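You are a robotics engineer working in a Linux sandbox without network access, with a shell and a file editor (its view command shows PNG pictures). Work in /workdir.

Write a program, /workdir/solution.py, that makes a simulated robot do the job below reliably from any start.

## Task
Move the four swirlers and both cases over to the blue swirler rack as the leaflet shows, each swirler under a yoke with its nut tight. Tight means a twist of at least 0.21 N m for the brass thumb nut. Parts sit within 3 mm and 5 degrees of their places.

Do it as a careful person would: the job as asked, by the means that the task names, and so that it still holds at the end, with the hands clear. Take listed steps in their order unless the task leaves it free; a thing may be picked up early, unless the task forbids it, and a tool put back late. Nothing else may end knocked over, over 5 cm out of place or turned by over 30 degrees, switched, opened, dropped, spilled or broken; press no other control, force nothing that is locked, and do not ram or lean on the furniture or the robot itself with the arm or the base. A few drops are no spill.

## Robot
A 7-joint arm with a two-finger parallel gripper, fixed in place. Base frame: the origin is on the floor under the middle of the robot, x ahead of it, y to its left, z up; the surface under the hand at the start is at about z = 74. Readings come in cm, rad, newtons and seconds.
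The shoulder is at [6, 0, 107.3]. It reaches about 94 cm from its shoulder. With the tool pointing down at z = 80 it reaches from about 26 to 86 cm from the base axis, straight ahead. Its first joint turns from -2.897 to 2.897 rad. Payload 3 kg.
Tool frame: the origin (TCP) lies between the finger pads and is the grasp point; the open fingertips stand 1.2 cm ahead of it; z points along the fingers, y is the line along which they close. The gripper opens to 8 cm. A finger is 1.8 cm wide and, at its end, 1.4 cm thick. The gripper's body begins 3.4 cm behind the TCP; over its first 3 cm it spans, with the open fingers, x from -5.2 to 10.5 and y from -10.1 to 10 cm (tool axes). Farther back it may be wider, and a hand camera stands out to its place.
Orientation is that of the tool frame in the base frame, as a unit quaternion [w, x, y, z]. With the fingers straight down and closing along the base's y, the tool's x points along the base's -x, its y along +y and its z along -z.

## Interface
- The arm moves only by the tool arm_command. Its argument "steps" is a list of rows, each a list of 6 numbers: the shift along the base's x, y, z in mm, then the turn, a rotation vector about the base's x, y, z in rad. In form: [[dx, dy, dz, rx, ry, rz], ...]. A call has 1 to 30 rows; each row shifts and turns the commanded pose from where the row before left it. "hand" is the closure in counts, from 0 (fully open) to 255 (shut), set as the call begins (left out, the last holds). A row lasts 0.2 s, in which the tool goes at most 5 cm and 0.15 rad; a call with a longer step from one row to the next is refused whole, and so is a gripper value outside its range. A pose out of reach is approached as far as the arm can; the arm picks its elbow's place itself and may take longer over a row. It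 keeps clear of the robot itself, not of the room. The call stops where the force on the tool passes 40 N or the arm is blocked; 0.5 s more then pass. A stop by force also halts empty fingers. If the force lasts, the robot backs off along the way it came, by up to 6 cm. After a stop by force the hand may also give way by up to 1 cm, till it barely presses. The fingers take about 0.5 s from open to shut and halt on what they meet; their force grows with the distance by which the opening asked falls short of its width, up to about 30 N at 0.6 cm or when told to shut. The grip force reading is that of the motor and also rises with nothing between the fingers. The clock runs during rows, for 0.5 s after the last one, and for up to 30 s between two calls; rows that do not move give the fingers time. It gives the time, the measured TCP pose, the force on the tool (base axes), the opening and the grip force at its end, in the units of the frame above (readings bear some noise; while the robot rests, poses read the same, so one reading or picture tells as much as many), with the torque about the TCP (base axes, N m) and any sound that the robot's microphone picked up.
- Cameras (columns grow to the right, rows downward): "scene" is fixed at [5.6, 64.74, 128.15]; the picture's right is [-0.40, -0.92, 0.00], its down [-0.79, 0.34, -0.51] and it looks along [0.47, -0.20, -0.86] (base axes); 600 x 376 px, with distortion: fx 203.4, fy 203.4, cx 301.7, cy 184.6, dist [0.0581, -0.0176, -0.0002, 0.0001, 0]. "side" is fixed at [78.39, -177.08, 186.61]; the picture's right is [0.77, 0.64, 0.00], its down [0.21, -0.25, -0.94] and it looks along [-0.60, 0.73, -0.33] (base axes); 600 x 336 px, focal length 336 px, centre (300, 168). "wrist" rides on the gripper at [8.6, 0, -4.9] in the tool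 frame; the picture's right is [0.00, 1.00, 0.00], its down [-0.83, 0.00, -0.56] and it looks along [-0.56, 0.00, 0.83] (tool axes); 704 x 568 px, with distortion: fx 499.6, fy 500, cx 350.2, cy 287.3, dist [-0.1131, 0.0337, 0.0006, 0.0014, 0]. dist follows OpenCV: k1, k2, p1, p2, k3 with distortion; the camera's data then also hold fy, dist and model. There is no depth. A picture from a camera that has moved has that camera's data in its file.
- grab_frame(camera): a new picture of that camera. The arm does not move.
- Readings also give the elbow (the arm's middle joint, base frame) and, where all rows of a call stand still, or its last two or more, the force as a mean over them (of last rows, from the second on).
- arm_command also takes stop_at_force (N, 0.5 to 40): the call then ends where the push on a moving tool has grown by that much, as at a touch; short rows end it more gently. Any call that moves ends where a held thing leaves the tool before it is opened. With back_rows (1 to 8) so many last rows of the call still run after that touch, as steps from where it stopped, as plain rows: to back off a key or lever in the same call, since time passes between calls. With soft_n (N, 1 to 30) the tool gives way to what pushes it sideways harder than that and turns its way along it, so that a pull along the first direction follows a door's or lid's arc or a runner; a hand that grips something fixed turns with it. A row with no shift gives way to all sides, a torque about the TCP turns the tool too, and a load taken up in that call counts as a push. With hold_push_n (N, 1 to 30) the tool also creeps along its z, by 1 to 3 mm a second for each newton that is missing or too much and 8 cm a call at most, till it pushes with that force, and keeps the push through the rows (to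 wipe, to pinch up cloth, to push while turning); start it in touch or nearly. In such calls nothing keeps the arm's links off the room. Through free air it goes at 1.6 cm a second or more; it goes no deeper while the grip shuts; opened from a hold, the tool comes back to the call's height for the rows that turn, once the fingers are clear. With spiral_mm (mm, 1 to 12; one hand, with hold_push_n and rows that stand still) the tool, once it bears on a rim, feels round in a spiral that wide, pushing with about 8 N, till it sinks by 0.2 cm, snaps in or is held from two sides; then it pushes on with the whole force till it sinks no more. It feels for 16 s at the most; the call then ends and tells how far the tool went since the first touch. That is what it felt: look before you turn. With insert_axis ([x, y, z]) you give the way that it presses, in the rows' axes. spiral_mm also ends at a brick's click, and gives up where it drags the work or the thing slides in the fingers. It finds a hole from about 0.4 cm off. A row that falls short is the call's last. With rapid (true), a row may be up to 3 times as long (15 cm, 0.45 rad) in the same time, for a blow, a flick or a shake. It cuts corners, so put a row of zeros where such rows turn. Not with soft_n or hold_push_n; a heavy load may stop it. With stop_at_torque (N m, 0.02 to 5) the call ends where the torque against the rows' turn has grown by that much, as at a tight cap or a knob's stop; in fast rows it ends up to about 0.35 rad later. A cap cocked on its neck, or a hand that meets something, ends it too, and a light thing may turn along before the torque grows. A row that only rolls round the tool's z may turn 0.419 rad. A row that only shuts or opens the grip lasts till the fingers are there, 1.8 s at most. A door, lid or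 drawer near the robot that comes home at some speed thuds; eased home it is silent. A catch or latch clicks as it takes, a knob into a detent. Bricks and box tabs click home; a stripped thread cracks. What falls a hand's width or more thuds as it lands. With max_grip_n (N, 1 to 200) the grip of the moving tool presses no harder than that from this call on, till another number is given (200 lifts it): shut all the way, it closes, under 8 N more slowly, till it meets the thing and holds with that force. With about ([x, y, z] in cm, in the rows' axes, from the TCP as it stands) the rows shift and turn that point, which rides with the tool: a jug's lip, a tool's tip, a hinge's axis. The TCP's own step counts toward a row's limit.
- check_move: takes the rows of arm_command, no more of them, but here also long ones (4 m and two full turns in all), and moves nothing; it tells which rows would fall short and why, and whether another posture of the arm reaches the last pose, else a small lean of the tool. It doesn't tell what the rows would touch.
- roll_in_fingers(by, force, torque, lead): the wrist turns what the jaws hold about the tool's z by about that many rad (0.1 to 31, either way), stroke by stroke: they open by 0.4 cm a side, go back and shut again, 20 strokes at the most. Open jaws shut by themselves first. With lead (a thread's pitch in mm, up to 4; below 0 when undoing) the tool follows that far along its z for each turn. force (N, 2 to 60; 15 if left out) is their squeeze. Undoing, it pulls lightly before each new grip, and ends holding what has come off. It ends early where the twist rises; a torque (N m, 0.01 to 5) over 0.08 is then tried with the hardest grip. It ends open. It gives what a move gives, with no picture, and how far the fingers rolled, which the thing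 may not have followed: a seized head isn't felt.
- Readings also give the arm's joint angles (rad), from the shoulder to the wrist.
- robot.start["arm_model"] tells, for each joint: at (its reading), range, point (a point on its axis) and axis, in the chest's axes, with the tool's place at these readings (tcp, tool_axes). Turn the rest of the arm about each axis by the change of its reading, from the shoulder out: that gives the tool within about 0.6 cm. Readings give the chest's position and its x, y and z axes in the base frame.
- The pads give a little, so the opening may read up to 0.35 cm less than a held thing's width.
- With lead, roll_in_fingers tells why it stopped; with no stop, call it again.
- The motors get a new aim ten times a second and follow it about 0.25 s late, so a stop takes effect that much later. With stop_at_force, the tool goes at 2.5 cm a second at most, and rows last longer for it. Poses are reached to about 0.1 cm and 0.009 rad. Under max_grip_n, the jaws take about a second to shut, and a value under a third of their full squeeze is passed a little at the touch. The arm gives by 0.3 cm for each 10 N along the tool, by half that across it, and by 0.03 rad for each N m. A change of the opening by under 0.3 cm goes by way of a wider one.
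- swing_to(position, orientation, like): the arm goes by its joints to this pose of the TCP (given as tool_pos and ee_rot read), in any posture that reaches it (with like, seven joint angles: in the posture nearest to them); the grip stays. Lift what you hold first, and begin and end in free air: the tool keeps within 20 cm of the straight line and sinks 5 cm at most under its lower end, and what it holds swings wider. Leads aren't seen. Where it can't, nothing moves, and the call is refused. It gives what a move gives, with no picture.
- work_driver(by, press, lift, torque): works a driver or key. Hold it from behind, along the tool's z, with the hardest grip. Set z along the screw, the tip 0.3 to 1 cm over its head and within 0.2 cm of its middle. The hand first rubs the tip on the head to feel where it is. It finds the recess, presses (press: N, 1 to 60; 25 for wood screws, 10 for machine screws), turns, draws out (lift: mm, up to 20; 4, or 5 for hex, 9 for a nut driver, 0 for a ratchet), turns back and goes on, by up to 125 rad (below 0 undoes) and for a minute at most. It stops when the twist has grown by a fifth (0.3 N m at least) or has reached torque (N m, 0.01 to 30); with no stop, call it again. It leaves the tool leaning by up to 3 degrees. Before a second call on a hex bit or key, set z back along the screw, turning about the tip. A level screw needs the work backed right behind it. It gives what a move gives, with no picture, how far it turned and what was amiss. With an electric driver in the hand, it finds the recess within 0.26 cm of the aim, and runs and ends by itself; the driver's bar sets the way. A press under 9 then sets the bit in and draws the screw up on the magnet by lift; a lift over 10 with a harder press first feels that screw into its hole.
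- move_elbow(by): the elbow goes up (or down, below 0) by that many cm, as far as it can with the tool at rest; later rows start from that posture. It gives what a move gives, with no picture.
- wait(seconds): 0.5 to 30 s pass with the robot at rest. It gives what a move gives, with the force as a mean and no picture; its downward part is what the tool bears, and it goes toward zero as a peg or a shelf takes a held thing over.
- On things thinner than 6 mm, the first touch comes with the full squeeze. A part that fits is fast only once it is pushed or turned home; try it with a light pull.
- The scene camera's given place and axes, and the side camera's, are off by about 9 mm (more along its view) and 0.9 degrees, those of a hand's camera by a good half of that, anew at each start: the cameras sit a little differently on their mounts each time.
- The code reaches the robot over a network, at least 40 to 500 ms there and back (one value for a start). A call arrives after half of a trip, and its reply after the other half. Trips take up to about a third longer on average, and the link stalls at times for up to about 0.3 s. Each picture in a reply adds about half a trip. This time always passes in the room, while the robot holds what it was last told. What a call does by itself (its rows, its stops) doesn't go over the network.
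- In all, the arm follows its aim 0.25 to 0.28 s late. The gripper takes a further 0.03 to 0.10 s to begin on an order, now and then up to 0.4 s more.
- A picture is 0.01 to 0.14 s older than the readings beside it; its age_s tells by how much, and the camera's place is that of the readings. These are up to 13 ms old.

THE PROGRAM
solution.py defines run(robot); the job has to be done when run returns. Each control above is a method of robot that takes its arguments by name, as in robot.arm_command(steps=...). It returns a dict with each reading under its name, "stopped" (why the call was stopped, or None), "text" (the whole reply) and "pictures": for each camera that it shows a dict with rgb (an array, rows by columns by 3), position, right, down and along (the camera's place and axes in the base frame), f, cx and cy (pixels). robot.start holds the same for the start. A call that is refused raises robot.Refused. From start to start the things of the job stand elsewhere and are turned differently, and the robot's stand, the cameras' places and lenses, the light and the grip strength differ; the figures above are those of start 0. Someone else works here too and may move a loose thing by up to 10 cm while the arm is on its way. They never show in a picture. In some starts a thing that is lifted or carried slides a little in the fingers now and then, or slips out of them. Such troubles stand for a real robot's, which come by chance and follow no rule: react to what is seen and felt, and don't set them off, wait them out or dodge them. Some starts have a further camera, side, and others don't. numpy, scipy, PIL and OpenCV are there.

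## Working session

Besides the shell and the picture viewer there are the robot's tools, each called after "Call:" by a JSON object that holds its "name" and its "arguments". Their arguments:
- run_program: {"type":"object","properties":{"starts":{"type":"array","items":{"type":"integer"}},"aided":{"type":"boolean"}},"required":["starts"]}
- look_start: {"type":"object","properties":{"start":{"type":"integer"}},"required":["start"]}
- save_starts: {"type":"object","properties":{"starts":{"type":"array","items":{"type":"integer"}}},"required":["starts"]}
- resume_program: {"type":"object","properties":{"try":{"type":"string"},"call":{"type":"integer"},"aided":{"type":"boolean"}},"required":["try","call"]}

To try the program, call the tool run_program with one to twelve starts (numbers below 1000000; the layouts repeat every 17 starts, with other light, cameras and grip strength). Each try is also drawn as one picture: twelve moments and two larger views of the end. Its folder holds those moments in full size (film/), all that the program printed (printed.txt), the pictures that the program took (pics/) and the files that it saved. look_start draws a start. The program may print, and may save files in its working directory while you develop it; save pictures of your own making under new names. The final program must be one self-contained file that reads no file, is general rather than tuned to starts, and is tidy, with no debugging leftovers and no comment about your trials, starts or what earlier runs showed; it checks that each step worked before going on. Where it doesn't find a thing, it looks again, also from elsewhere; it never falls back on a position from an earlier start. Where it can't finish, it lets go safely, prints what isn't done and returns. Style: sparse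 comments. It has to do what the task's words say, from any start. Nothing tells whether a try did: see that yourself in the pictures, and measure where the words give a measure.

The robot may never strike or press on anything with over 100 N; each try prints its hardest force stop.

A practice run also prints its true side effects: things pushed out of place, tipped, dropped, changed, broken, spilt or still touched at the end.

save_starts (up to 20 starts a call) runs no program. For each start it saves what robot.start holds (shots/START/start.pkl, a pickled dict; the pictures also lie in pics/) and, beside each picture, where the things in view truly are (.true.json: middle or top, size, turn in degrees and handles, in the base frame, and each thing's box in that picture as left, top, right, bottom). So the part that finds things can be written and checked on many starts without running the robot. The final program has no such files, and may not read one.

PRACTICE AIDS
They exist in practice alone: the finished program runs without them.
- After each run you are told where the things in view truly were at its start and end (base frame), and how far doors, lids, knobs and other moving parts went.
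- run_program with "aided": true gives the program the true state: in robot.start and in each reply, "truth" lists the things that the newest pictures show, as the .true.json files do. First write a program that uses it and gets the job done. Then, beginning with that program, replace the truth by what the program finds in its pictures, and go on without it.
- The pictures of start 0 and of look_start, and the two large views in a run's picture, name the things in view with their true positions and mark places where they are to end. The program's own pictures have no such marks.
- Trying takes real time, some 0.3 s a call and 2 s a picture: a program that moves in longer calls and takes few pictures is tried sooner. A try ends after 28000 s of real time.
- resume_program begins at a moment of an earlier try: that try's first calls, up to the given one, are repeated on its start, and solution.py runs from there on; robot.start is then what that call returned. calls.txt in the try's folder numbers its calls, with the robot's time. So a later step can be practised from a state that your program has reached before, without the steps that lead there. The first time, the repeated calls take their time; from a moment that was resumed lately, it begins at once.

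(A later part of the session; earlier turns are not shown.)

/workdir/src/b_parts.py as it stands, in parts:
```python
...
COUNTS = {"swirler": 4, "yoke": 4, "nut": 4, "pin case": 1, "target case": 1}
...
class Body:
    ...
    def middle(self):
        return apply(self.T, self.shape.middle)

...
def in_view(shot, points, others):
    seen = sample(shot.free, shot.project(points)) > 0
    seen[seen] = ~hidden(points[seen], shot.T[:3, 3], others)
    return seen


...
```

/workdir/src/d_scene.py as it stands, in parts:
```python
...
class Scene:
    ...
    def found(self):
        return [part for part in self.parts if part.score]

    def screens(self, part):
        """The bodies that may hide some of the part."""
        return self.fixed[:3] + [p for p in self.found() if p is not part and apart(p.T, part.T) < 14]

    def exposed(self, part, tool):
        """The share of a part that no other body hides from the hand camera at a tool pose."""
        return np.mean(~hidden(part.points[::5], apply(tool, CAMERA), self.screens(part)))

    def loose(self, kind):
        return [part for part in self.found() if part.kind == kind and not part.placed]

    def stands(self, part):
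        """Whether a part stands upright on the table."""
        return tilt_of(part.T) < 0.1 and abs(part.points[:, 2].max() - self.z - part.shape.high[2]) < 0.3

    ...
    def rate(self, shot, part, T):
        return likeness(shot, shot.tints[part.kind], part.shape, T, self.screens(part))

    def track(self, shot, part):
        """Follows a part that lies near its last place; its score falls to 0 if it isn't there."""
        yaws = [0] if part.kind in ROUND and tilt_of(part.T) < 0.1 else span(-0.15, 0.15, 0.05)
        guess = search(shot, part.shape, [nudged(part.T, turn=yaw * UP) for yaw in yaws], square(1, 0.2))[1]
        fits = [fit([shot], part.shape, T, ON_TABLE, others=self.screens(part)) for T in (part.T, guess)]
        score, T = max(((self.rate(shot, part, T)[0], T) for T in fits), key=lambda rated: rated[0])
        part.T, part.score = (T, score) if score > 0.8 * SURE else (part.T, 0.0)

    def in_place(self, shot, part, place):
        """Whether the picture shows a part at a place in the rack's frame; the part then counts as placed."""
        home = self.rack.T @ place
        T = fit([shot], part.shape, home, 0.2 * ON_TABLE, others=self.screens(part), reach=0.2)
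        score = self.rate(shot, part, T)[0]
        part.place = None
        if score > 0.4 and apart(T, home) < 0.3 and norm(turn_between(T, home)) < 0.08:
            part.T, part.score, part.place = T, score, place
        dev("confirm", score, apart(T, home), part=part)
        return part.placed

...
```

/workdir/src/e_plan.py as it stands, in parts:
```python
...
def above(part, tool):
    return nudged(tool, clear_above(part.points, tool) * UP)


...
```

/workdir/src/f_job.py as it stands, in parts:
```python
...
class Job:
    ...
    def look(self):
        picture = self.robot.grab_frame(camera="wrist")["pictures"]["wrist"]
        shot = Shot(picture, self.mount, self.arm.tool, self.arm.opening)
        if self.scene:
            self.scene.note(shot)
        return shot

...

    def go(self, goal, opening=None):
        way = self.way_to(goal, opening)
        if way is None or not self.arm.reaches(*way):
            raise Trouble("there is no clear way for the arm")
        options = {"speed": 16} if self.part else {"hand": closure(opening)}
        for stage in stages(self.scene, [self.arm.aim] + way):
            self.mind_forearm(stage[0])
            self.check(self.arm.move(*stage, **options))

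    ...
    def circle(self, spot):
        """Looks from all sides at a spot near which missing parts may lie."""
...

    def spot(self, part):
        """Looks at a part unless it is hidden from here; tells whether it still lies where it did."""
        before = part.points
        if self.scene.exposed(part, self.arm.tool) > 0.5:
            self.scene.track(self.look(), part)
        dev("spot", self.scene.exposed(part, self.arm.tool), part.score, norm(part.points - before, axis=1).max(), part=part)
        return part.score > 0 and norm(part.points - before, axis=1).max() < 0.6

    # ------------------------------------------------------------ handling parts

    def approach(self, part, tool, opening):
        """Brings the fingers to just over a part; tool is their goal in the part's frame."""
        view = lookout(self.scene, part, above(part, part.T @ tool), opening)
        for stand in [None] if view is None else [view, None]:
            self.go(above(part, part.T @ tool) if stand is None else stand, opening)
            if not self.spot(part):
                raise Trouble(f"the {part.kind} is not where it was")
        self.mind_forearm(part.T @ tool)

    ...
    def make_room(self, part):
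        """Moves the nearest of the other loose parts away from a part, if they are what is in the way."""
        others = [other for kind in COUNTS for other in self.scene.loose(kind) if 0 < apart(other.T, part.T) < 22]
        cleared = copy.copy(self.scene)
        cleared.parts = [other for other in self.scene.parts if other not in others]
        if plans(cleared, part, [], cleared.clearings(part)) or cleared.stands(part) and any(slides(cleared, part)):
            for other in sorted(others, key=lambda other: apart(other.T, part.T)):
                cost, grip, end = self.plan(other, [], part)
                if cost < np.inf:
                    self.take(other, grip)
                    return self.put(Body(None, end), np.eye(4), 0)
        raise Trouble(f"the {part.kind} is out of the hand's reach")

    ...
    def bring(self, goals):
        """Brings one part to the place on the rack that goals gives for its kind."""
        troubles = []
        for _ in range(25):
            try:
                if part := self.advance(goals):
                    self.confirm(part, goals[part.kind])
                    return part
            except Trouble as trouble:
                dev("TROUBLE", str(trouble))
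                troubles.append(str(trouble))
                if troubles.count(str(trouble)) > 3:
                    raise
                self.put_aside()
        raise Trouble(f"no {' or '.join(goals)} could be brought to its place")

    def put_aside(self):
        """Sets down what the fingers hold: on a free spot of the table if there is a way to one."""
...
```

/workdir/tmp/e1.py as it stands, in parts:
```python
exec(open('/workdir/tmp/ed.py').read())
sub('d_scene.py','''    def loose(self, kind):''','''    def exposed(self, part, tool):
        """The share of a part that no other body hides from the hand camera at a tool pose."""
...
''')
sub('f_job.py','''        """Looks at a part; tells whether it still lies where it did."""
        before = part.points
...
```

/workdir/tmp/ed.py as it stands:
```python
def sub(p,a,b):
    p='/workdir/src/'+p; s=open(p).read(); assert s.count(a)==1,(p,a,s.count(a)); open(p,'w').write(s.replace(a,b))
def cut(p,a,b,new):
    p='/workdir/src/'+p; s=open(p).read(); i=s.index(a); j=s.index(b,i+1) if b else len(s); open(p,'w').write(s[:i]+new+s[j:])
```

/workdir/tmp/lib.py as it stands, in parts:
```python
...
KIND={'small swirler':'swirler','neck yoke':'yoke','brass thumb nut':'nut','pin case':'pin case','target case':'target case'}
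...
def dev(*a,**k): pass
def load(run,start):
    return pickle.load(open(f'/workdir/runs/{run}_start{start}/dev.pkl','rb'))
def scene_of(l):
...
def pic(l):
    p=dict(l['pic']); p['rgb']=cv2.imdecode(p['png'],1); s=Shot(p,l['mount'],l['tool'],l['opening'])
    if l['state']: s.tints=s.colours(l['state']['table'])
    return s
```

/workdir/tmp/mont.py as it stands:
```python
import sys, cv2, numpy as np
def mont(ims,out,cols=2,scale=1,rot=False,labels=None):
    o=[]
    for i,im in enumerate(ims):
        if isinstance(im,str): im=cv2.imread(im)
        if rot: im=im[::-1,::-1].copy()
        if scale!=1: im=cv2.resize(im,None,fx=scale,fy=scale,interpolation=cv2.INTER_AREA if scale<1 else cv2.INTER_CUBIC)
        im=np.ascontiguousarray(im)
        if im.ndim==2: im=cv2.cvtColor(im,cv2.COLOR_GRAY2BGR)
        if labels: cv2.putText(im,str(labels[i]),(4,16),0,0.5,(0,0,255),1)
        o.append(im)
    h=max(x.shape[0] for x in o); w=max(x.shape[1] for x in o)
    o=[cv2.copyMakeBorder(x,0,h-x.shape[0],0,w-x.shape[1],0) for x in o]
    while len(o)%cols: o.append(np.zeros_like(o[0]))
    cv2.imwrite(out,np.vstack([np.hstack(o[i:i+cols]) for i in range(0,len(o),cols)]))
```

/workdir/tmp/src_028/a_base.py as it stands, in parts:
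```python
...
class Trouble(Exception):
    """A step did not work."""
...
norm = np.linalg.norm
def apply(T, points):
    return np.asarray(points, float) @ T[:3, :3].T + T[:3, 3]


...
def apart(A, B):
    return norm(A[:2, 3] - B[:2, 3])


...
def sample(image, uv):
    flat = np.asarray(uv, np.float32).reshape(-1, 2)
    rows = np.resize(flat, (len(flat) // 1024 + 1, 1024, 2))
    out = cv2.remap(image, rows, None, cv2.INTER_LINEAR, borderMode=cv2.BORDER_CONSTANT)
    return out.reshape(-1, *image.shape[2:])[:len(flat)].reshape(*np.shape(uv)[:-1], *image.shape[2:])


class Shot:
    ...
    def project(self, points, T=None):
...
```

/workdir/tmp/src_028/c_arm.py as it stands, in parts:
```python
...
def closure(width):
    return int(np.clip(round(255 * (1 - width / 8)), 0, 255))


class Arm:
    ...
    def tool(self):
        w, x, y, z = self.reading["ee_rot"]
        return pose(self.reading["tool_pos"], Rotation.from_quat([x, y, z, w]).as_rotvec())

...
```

View /workdir/tmp/o.png

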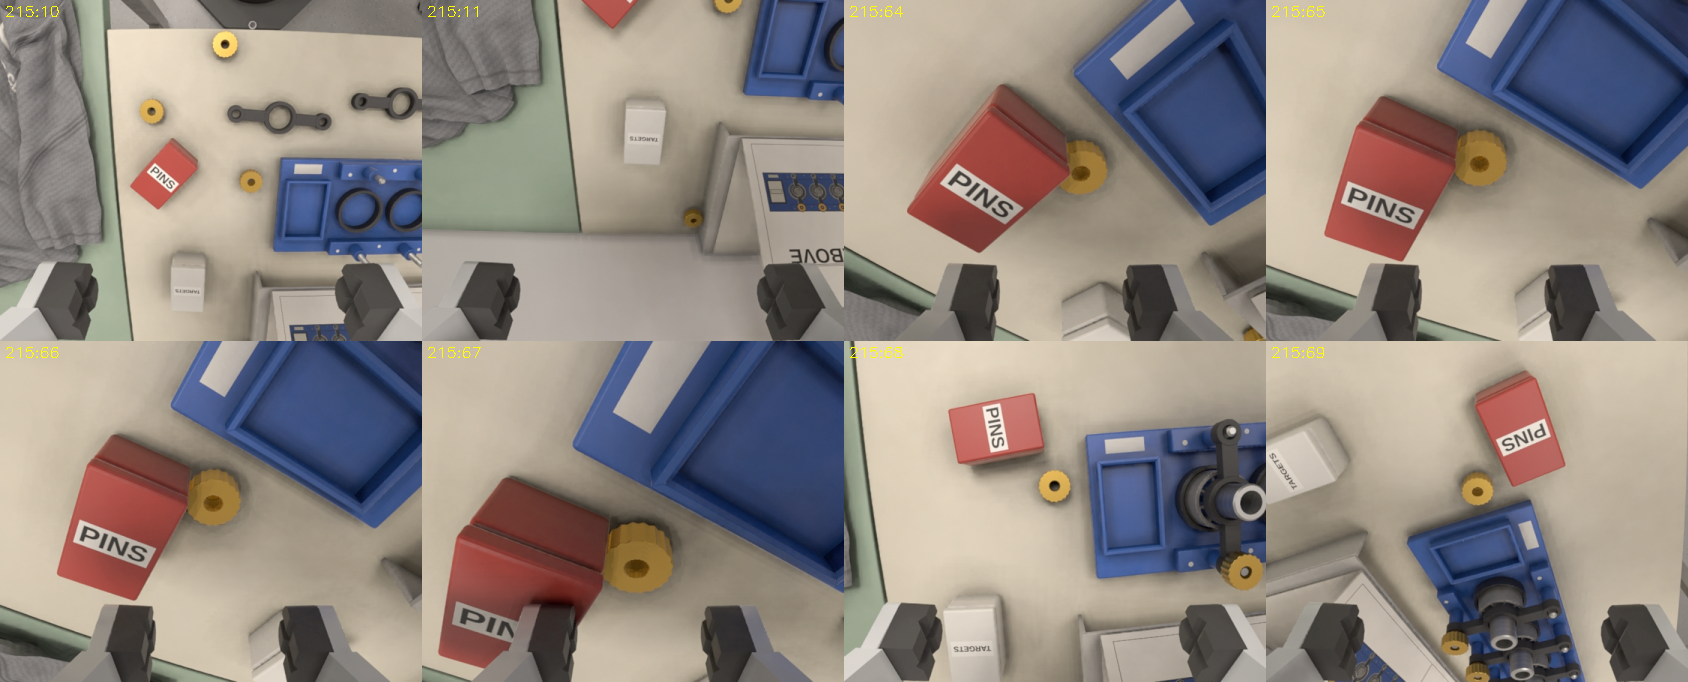

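```bash
cd /workdir && cat > tmp/t30.py <<'E'
exec(open('/workdir/tmp/lib.py').read())
D=load(sys.argv[1],sys.argv[2])
for i,l in enumerate(D['pics']):
    if int(sys.argv[3])<=i<=int(sys.argv[4]):
        print(i,l['call'],l['tool'][:3,3],[(t['name'][:5],np.round(t['centre'],1).tolist(),t['yaw']) for t in l['truth'] if t['name'] in sys.argv[5:] and 'centre' in t])
E
python3 tmp/t30.py 029 215 38 65 'pin case'; grep -v ' stroke \| twist ' runs/029_start215/dev.txt | sed -n 60,84p | cut -c1-150
```

```text
38 143 [12.37 45.02 77.07] [('pin c', [49.4, 21.6, 75.9], 93.0)]
39 146 [12.39 45.06 75.4 ] [('pin c', [49.4, 21.6, 75.9], 93.0)]
40 149 [30.68 46.8  83.99] [('pin c', [49.4, 21.6, 75.9], 93.0)]
41 157 [30.8  46.89 88.81] [('pin c', [49.4, 21.6, 75.9], 93.0)]
42 162 [-6.54 58.8  83.34] [('pin c', [49.4, 21.6, 75.9], 93.0)]
43 165 [-6.54 58.9  77.04] [('pin c', [49.4, 21.6, 75.9], 93.0)]
44 168 [-6.58 58.76 75.29] [('pin c', [49.4, 21.6, 75.9], 93.0)]
45 171 [25.93 51.61 83.85] [('pin c', [49.4, 21.6, 75.9], 93.0)]
46 179 [26.14 51.57 88.84] [('pin c', [49.4, 21.6, 75.9], 93.0)]
47 183 [23.2  35.48 83.4 ] [('pin c', [49.4, 21.6, 75.9], 93.0)]
48 186 [23.24 35.49 76.93] [('pin c', [49.4, 21.6, 75.9], 93.0)]
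49 189 [23.18 35.44 75.63] [('pin c', [49.4, 21.6, 75.9], 93.0)]
50 192 [21.32 56.3  84.13] [('pin c', [49.4, 21.6, 75.9], 93.0)]
51 200 [21.26 56.39 88.81] [('pin c', [49.4, 21.6, 75.9], 93.0)]
52 204 [34.48 15.98 83.55] [('pin c', [49.4, 21.6, 75.9], 93.0)]
53 207 [34.42 16.1  77.71] [('pin c', [49.4, 21.6, 75.9], 93.0)]
54 210 [34.47 16.06 75.4 ] [('pin c', [49.4, 21.6, 75.9], 93.0)]
55 213 [39.29 45.7  83.16] [('pin c', [49.4, 21.6, 75.9], 93.0)]
56 221 [39.4  45.68 90.9 ] [('pin c', [49.4, 21.6, 75.9], 93.0)]
57 296 [39.3  45.8  90.11] [('pin c', [49.4, 21.6, 75.9], 93.0)]
58 300 [45.36 15.51 83.49] [('pin c', [44.4, 23.9, 75.9], 88.0)]
59 303 [45.35 15.5  77.68] [('pin c', [44.4, 23.9, 75.9], 88.0)]
60 306 [45.37 15.54 75.35] [('pin c', [44.4, 23.9, 75.9], 88.0)]
61 309 [34.43 50.56 83.08] [('pin c', [43.2, 26.4, 75.9], 49.0)]
62 317 [34.55 50.68 90.89] [('pin c', [43.2, 26.4, 75.9], 49.0)]
63 392 [34.48 50.64 90.12] [('pin c', [43.2, 26.4, 75.9], 49.0)]
64 396 [42.82 29.78 83.47] [('pin c', [43.2, 26.4, 75.9], 49.0)]
65 400 [43.44 31.03 83.47] [('pin c', [43.2, 26.4, 75.9], 49.0)]
250s c183 p47 spot 1.00 0.82 0.06 | yoke [6.04 -13.28 0.50] tilt 0 err [0.02 0.04 -0.02] truetilt 0 dyaw 0.5
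252s c186 p48 spot 1.00 0.90 0.03 | yoke [6.03 -13.30 0.50] tilt 0 err [-0.00 0.03 -0.02] truetilt 0 dyaw 0.5
255s c188 p48 closed 3.72 28.40 [-0.30 -0.10 -0.50]
255s c189 p49 gauge 0.87 0.06 | yoke [6.08 -13.38 0.50] tilt 0 err [0.07 0.04 -0.02] truetilt 0 dyaw 0.6
262s c192 p50 gauge 0.88 0.15 | yoke [-9.98 0.10 9.06] tilt 1 err [0.04 0.04 0.04] truetilt 0 dyaw 0.4
270s c194 p50 lowered 0.06 [0.05 -0.05] [-0.70 0.10 0.80]
277s c200 p51 confirm 0.85 0.09 | yoke [-10.12 0.03 5.00] tilt 0 err [0.10 0.00 -0.02] truetilt 0 dyaw -0.2
277s c201 p51 plan 0.00 [32.59 0.52 75.38 0.01 0.00 -0.00] 2.80 | nut [27.68 -19.16 0.80] tilt 0
281s c204 p52 spot 1.00 0.97 0.01 | nut [27.67 -19.15 0.80] tilt 0 err [0.04 0.01 -0.02] truetilt 0
283s c207 p53 spot 1.00 0.91 0.01 | nut [27.67 -19.14 0.80] tilt 0 err [0.04 0.02 -0.02] truetilt 0
286s c209 p53 closed 2.69 29.10 [-0.30 0.60 -0.30]
286s c210 p54 gauge 0.94 0.05 | nut [27.82 -19.15 0.80] tilt 1 err [0.05 0.01 -0.02] truetilt 0
292s c213 p55 gauge 0.93 0.06 | nut [10.32 5.25 8.56] tilt 0 err [0.13 0.03 -0.06] truetilt 1
296s c215 p55 lowered 0.03 [0.08 -0.01] [-0.70 0.00 -0.50]
302s c221 p56 confirm 0.90 0.03 | nut [10.21 5.23 7.00] tilt 0 err [0.05 -0.00 -0.02] truetilt 0
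432s c296 p57 confirm 0.95 0.01 | nut [10.20 5.20 6.30] tilt 0 err [0.07 -0.08 -0.02] truetilt 0
432s c297 p57 plan 0.05 [42.24 0.37 75.38 0.41 -0.00 -0.00] 2.80 | nut [35.85 -11.99 0.80] tilt 0
436s c300 p58 spot 1.00 0.95 0.02 | nut [35.83 -11.97 0.80] tilt 0 err [0.11 -0.02 -0.02] truetilt 0
438s c303 p59 spot 1.00 0.90 0.01 | nut [35.82 -11.97 0.80] tilt 0 err [0.10 -0.02 -0.02] truetilt 0
442s c305 p59 closed 2.71 28.80 [0.30 -0.20 -0.40]
442s c306 p60 gauge 0.96 0.08 | nut [35.89 -11.92 0.81] tilt 0 err [0.09 0.07 -0.01] truetilt 0
450s c309 p61 gauge 0.99 0.06 | nut [3.41 5.15 8.53] tilt 1 err [0.03 0.12 0.01] truetilt 0
454s c311 p61 lowered 0.03 [-0.01 0.03] [-0.90 0.90 -0.80]
460s c317 p62 confirm 0.92 0.03 | nut [3.41 5.23 7.00] tilt 0 err [0.10 0.07 -0.02] truetilt 0
593s c392 p63 confirm 0.91 0.02 | nut [3.42 5.20 6.30] tilt 0 err [0.04 0.05 -0.02] truetilt 0
```

```bash
cd /workdir && cat > tmp/t31.py <<'E'
exec(open('/workdir/tmp/lib.py').read())
import multiprocessing as mp
def one(f):
    D=pickle.load(open(f,'rb')); rows=[]
    spots_={e[1] for e in D['events'] if e[0] in('spot','confirm')}
    for i,l in enumerate(D['pics']):
        if i not in spots_ or not l['state'] or not l['truth']: continue
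        sc=scene_of(l); s=None
        for p in sc.found():
            if p.placed or p is sc.held: continue
            tr=[t for t in l['truth'] if KIND.get(t['name'])==p.kind and 'centre' in t]
            if not tr: continue
            err=min(norm(t['centre']-p.middle) for t in tr)
            s=s or pic(l)
            inside=apply(p.T,p.shape.inside); v=in_view(s,inside,sc.screens(p))
            score,seen=sc.rate(s,p,p.T) if v.any() else (0,0)
            tab=sample(s.tints['table'],s.project(inside[v])).mean() if v.any() else 0
            col=sample(s.tints[p.kind],s.project(inside[v])).mean() if v.any() else 0
            rows.append((f.split('/')[-2],i,p.kind,err,score,seen,v.mean(),tab,col,norm(p.middle[:2]-l['tool'][:2,3])))
    return rows
fs=sorted(glob.glob('/workdir/runs/02[3-9]_*/dev.pkl'))
with mp.Pool(2) as P: R=sum(P.map(one,fs),[])
pickle.dump(R,open('/workdir/tmp/nb.pkl','wb')); print(len(fs),len(R))
E
export OMP_NUM_THREADS=1 OPENBLAS_NUM_THREADS=1; time python3 tmp/t31.py; cat > tmp/t32.py <<'E'
import pickle,numpy as np
R=pickle.load(open('/workdir/tmp/nb.pkl','rb'))
f=lambda r:' '.join(f'{x:.2f}' if isinstance(x,(float,np.floating)) else str(x) for x in r)
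ok=[r for r in R if r[3]<0.5 and r[6]>0.25]
print('still',len(ok))
for k in ('swirler','yoke','nut','pin case','target case'):
    a=np.array([r[4:9] for r in ok if r[2]==k]); print(k,len(a),'score pct',np.percentile(a[:,0],[0,1,5,50]).round(2),'tab',np.percentile(a[:,3],[50,95,99,100]).round(2),'col',np.percentile(a[:,4],[0,1,5,50]).round(2))
print('moved: first three pics each')
seen={}
for r in R:
    if r[3]>1:
        seen.setdefault((r[0],r[2]),[]).append(r)
for k,v in seen.items():
    if v[0][-1]>3.5 or len(v)>1:
        for r in v[:2]: print(f(r), len(v))
print(len(seen))
E
python3 tmp/t32.py
```

```text
28 9370
still 1956
swirler 538 score pct [0.27 0.32 0.51 0.81] tab [0.14 0.36 0.5  0.76] col [0.4  0.42 0.46 0.87]
yoke 414 score pct [0.17 0.34 0.55 0.82] tab [0.   0.   0.   0.04] col [0.32 0.56 0.77 0.91]
nut 635 score pct [0.   0.21 0.44 0.84] tab [0.   0.   0.08 0.2 ] col [0.   0.32 0.9  0.98]
pin case 223 score pct [0.   0.12 0.29 0.65] tab [0.   0.02 0.02 0.03] col [0.   0.17 0.31 0.84]
target case 146 score pct [0.   0.01 0.17 0.64] tab [0.07 0.55 0.81 1.  ] col [0.   0.03 0.4  0.94]
moved: first three pics each
025_start71 12 nut 24.03 0 0 0.00 0 0 62.50 36
025_start71 13 nut 24.03 0 0 0.00 0 0 62.41 36
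025_start75 12 nut 13.54 0 0 0.00 0 0 60.62 34
025_start75 13 nut 13.54 0 0 0.00 0 0 60.70 34
025_start75 58 target case 5.33 0.00 0.67 0.91 1.00 0.00 8.06 48
025_start75 59 target case 5.33 0.00 0.54 0.56 1.00 0.00 7.85 48
025_start80 12 swirler 13.70 0 0 0.00 0 0 31.87 5
025_start80 13 swirler 13.70 0 0 0.00 0 0 31.86 5
027_start68 12 nut 26.03 0 0 0.00 0 0 66.65 34
027_start68 13 nut 26.03 0 0 0.00 0 0 66.59 34
027_start71 12 nut 24.00 0 0 0.00 0 0 62.43 37
027_start71 13 nut 24.00 0 0 0.00 0 0 62.45 37
027_start75 12 nut 13.54 0 0 0.00 0 0 60.57 28
027_start75 13 nut 13.54 0 0 0.00 0 0 60.62 28
027_start97 12 swirler 13.67 0 0 0.00 0 0 31.80 4
027_start97 13 swirler 13.67 0 0 0.00 0 0 31.93 4
029_start207 12 nut 24.05 0 0 0.00 0 0 62.41 34
029_start207 13 nut 24.05 0 0 0.00 0 0 62.31 34
029_start215 58 pin case 5.54 0.00 0.90 0.97 0.80 0.17 7.25 8
029_start215 59 pin case 5.54 0.03 0.19 0.22 0.72 0.17 7.27 8
029_start215 62 nut 1.37 0 0 0.00 0 0 22.58 3
029_start215 63 nut 1.37 0 0 0.00 0 0 22.57 3
19
real	0m50.071s
user	1m20.685s
sys	0m9.248s
```

```bash
cd /workdir && cat > tmp/t32.py <<'E'
import pickle,numpy as np
R=pickle.load(open('/workdir/tmp/nb.pkl','rb'))
f=lambda r:' '.join(f'{x:.2f}' if isinstance(x,(float,np.floating)) else str(x) for x in r)
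print('run pic kind err score seen vis tab col dist')
for name,crit in (('A',lambda r:r[5]>0.3 and r[4]<0.3 and r[7]>0.25),('B',lambda r:r[5]>0.4 and r[4]<0.3),('C',lambda r:r[5]>0.2 and r[4]<r[7] and r[4]<0.3)):
    a=[r for r in R if r[3]<0.5 and crit(r)]; print(name,'false',len(a)); [print('  ',f(r)) for r in a[:12]]
print('moved in view'); [print('  ',f(r)) for r in R if r[3]>0.6 and r[6]>0.1]
E
python3 tmp/t32.py
```

```text
run pic kind err score seen vis tab col dist
A false 11
   025_start70 80 target case 0.13 0.15 0.66 0.42 0.78 0.18 11.07
   027_start68 16 target case 0.07 0.11 0.33 0.16 0.81 0.15 21.16
   027_start68 36 target case 0.07 0.16 0.36 0.21 0.77 0.24 21.14
   027_start68 80 target case 0.07 0.27 0.49 0.48 0.58 0.45 16.69
   027_start89 22 swirler 0.07 0.27 1.00 1.00 0.28 0.83 0.11
   027_start89 48 target case 0.09 0.26 0.32 0.51 0.56 0.25 51.12
   027_start90 52 target case 0.05 0.20 0.47 0.53 0.64 0.41 16.33
   027_start90 57 target case 0.05 0.29 0.35 0.17 0.64 0.36 16.94
   027_start97 61 target case 0.09 0.29 0.42 0.42 0.48 0.49 12.26
   029_start213 12 swirler 0.49 0.29 1.00 1.00 0.29 0.82 0.10
   029_start215 88 target case 0.10 0.24 0.41 0.50 0.66 0.44 18.51
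B false 31
   025_start69 59 yoke 0.29 0.17 0.63 0.61 0.00 0.33 6.66
   025_start70 80 target case 0.13 0.15 0.66 0.42 0.78 0.18 11.07
   025_start72 27 nut 0.10 0.25 0.86 0.97 0.04 0.46 53.59
   025_start72 27 target case 0.07 0.04 0.61 0.42 0.00 1.00 61.51
   025_start72 28 target case 0.07 0.03 0.53 0.32 0.00 1.00 61.55
   025_start75 70 pin case 0.14 0.27 0.75 0.82 0.01 0.18 9.58
   025_start75 79 nut 0.40 0.19 1.00 1.00 0.03 0.95 7.51
   025_start75 90 pin case 0.06 0.12 0.75 0.82 0.00 0.19 9.58
   025_start75 129 pin case 0.06 0.19 0.64 0.64 0.00 0.15 9.61
   025_start80 88 target case 0.19 0.22 0.91 1.00 0.00 0.99 0.15
   027_start68 37 pin case 0.04 0.28 0.54 0.81 0.00 0.89 18.09
   027_start68 73 nut 0.42 0.27 1.00 1.00 0.00 0.98 4.44
C false 23
   025_start70 80 target case 0.13 0.15 0.66 0.42 0.78 0.18 11.07
   025_start78 60 nut 0.12 0.03 0.29 0.16 0.10 0.09 25.30
   025_start79 36 nut 0.13 0.00 0.26 0.39 0.03 0.00 28.89
   027_start68 16 target case 0.07 0.11 0.33 0.16 0.81 0.15 21.16
   027_start68 36 target case 0.07 0.16 0.36 0.21 0.77 0.24 21.14
   027_start68 56 target case 0.07 0.00 0.21 0.05 0.96 0.00 19.46
   027_start68 80 target case 0.07 0.27 0.49 0.48 0.58 0.45 16.69
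   027_start89 22 swirler 0.07 0.27 1.00 1.00 0.28 0.83 0.11
   027_start89 48 nut 0.08 0.00 0.31 0.25 0.04 0.00 38.55
   027_start89 48 pin case 0.08 0.00 0.31 0.27 0.02 0.00 42.10
   027_start89 48 target case 0.09 0.26 0.32 0.51 0.56 0.25 51.12
   027_start90 21 nut 0.07 0.00 0.24 0.29 0.01 0.00 31.46
moved in view
   025_start69 12 swirler 3.08 0.05 1.00 1.00 0.53 0.48 0.16
   025_start70 55 yoke 0.61 0.14 0.56 0.59 0.08 0.25 6.54
   025_start71 59 nut 8.97 0.00 1.00 1.00 1.00 0.00 0.04
   025_start72 13 swirler 8.64 0.00 1.00 1.00 1.00 0.00 0.17
   025_start74 49 yoke 1.21 0.20 0.80 0.89 0.34 0.28 2.91
   025_start75 58 target case 5.33 0.00 0.67 0.91 1.00 0.00 8.06
   025_start75 59 target case 5.33 0.00 0.54 0.56 1.00 0.00 7.85
   025_start75 72 nut 3.07 0.00 0.53 0.47 1.00 0.00 4.75
   025_start75 78 nut 0.73 0.16 1.00 1.00 0.20 0.69 4.83
   025_start75 92 nut 3.67 0.00 0.55 0.47 1.00 0.00 4.72
   025_start75 98 nut 3.20 0.00 0.48 0.26 1.00 0.00 5.05
   025_start75 104 nut 4.26 0.00 0.59 0.55 1.00 0.00 4.53
   025_start75 110 nut 0.83 0.29 0.79 0.77 0.01 0.60 4.97
   025_start75 116 nut 3.77 0.00 0.54 0.43 1.00 0.00 4.86
   025_start75 122 nut 3.77 0.00 0.54 0.45 1.00 0.00 4.84
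   025_start75 135 target case 5.33 0.00 1.00 1.00 0.99 0.01 0.05
   025_start78 17 swirler 7.88 0.00 1.00 1.00 1.00 0.00 0.26
   025_start80 49 yoke 0.75 0.12 0.86 0.93 0.17 0.27 3.34
   025_start83 27 swirler 6.83 0.00 1.00 1.00 0.99 0.01 0.04
   027_start100 76 pin case 7.92 0.00 1.00 1.00 1.00 0.00 0.05
   027_start68 21 nut 26.03 0.00 0.26 0.36 0.00 0.00 36.20
   027_start68 41 nut 26.03 0.00 0.31 0.40 0.00 0.00 36.10
   027_start68 62 nut 26.03 0.00 0.41 0.38 0.50 0.00 32.62
   027_start68 63 nut 26.03 0.00 0.31 0.18 0.00 0.00 32.69
   027_start74 49 yoke 0.67 0.19 0.79 0.86 0.13 0.38 2.96
   027_start97 49 yoke 0.89 0.06 0.85 0.93 0.24 0.15 3.44
   027_start97 62 nut 9.34 0.00 1.00 1.00 1.00 0.00 0.10
   029_start215 58 pin case 5.54 0.00 0.90 0.97 0.80 0.17 7.25
   029_start215 59 pin case 5.54 0.03 0.19 0.22 0.72 0.17 7.27
   029_start215 64 nut 1.37 0.03 1.00 1.00 0.00 0.23 0.13
   029_start215 64 pin case 7.89 0.01 0.67 0.78 0.80 0.11 10.56
   029_start215 65 pin case 7.89 0.03 0.52 0.46 0.65 0.29 11.22
   029_start215 66 pin case 7.97 0.03 0.52 0.47 0.67 0.27 11.18
   029_start215 67 pin case 7.95 0.16 0.23 0.19 0.21 0.49 11.26
   029_start219 39 swirler 7.06 0.00 1.00 1.00 1.00 0.02 0.23
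```

```bash
cd /workdir && cat > tmp/e2.py <<'E'
exec(open('/workdir/tmp/ed.py').read())
sub('d_scene.py','''    def in_place(self, shot, part, place):''','''    def gone(self, shot, part):
        """Whether the picture shows bare table where a part was; the part then counts as lost."""
        score, seen = self.rate(shot, part, part.T)
        if seen > 0.45 and score < 0.12:
            inside = apply(part.T, part.shape.inside)
            pixels = shot.project(inside[in_view(shot, inside, self.screens(part))])
            if sample(shot.tints["table"], pixels).mean() > 0.3:
                part.score = 0.0
        return not part.score

    def in_place(self, shot, part, place):''')
sub('d_scene.py','''    def stands(self, part):''','''    def neighbours(self, part):
        return [other for kind in COUNTS for other in self.loose(kind) if 0 < apart(other.T, part.T) < 22]

    def stands(self, part):''')
cut('f_job.py','    def spot(self, part):','    # ------------------------------------------------------------ handling parts','''    def spot(self, part):
        """Tells whether a part and those round it still lie where they did, as far as they can be seen."""
        shot, before = self.look(), part.points
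        if self.scene.exposed(part, self.arm.tool) > 0.5:
            self.scene.track(shot, part)
        gone = [other for other in self.scene.neighbours(part) if self.scene.gone(shot, other)]
        dev("spot", self.scene.exposed(part, self.arm.tool), part.score, norm(part.points - before, axis=1).max(), *["GONE " + other.kind for other in gone], part=part)
        return part.score > 0 and norm(part.points - before, axis=1).max() < 0.6 and not gone

''')
sub('f_job.py','''        for stand in [None] if view is None else [view, None]:
            self.go(above(part, part.T @ tool) if stand is None else stand, opening)
            if not self.spot(part):
                raise Trouble(f"the {part.kind} is not where it was")
''','''        for close in (False, True)[view is None:]:
            if close:
                self.go(above(part, part.T @ tool), opening, stop_at_force=8)
            else:
                self.go(view, opening)
            if not self.spot(part):
                raise Trouble(f"the {part.kind} or a part beside it is not where it was")
''')
sub('f_job.py','''    def go(self, goal, opening=None):''','''    def go(self, goal, opening=None, **options):''')
sub('f_job.py','''        options = {"speed": 16} if self.part else {"hand": closure(opening)}
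''','''        options.update({"speed": 16} if self.part else {"hand": closure(opening)})
''')
sub('f_job.py','''        others = [other for kind in COUNTS for other in self.scene.loose(kind) if 0 < apart(other.T, part.T) < 22]
        cleared = copy.copy(self.scene)
''','''        others, cleared = self.scene.neighbours(part), copy.copy(self.scene)
''')
sub('f_job.py','''                    raise
                self.put_aside()
''','''                    raise
                spot = np.r_[self.arm.tool[:2, 3], self.scene.z + 2]
                self.put_aside()
                if not any(map(self.scene.missing, goals)):
                    self.circle(spot)
''')
E
python3 tmp/e2.py && ./build.sh && cat tmp/ed.py && grep -n -A14 'def spot' src/f_job.py | cut -c1-130
```

```text
1858 solution.py
def sub(p,a,b):
    p='/workdir/src/'+p; s=open(p).read(); assert s.count(a)==1,(p,a,s.count(a)); open(p,'w').write(s.replace(a,b))
def cut(p,a,b,new):
    p='/workdir/src/'+p; s=open(p).read(); i=s.index(a); j=s.index(b,i+1) if b else len(s); open(p,'w').write(s[:i]+new+s[j:])
192:    def spot(self, part):
193-        """Tells whether a part and those round it still lie where they did, as far as they can be seen."""
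194-        shot, before = self.look(), part.points
195-        if self.scene.exposed(part, self.arm.tool) > 0.5:
196-            self.scene.track(shot, part)
197-        gone = [other for other in self.scene.neighbours(part) if self.scene.gone(shot, other)]
198-        dev("spot", self.scene.exposed(part, self.arm.tool), part.score, norm(part.points - before, axis=1).max(), *["GONE " +
199-        return part.score > 0 and norm(part.points - before, axis=1).max() < 0.6 and not gone
200-
201-    # ------------------------------------------------------------ handling parts
202-
203-    def approach(self, part, tool, opening):
204-        """Brings the fingers to just over a part; tool is their goal in the part's frame."""
205-        view = lookout(self.scene, part, above(part, part.T @ tool), opening)
206-        for close in (False, True)[view is None:]:
```

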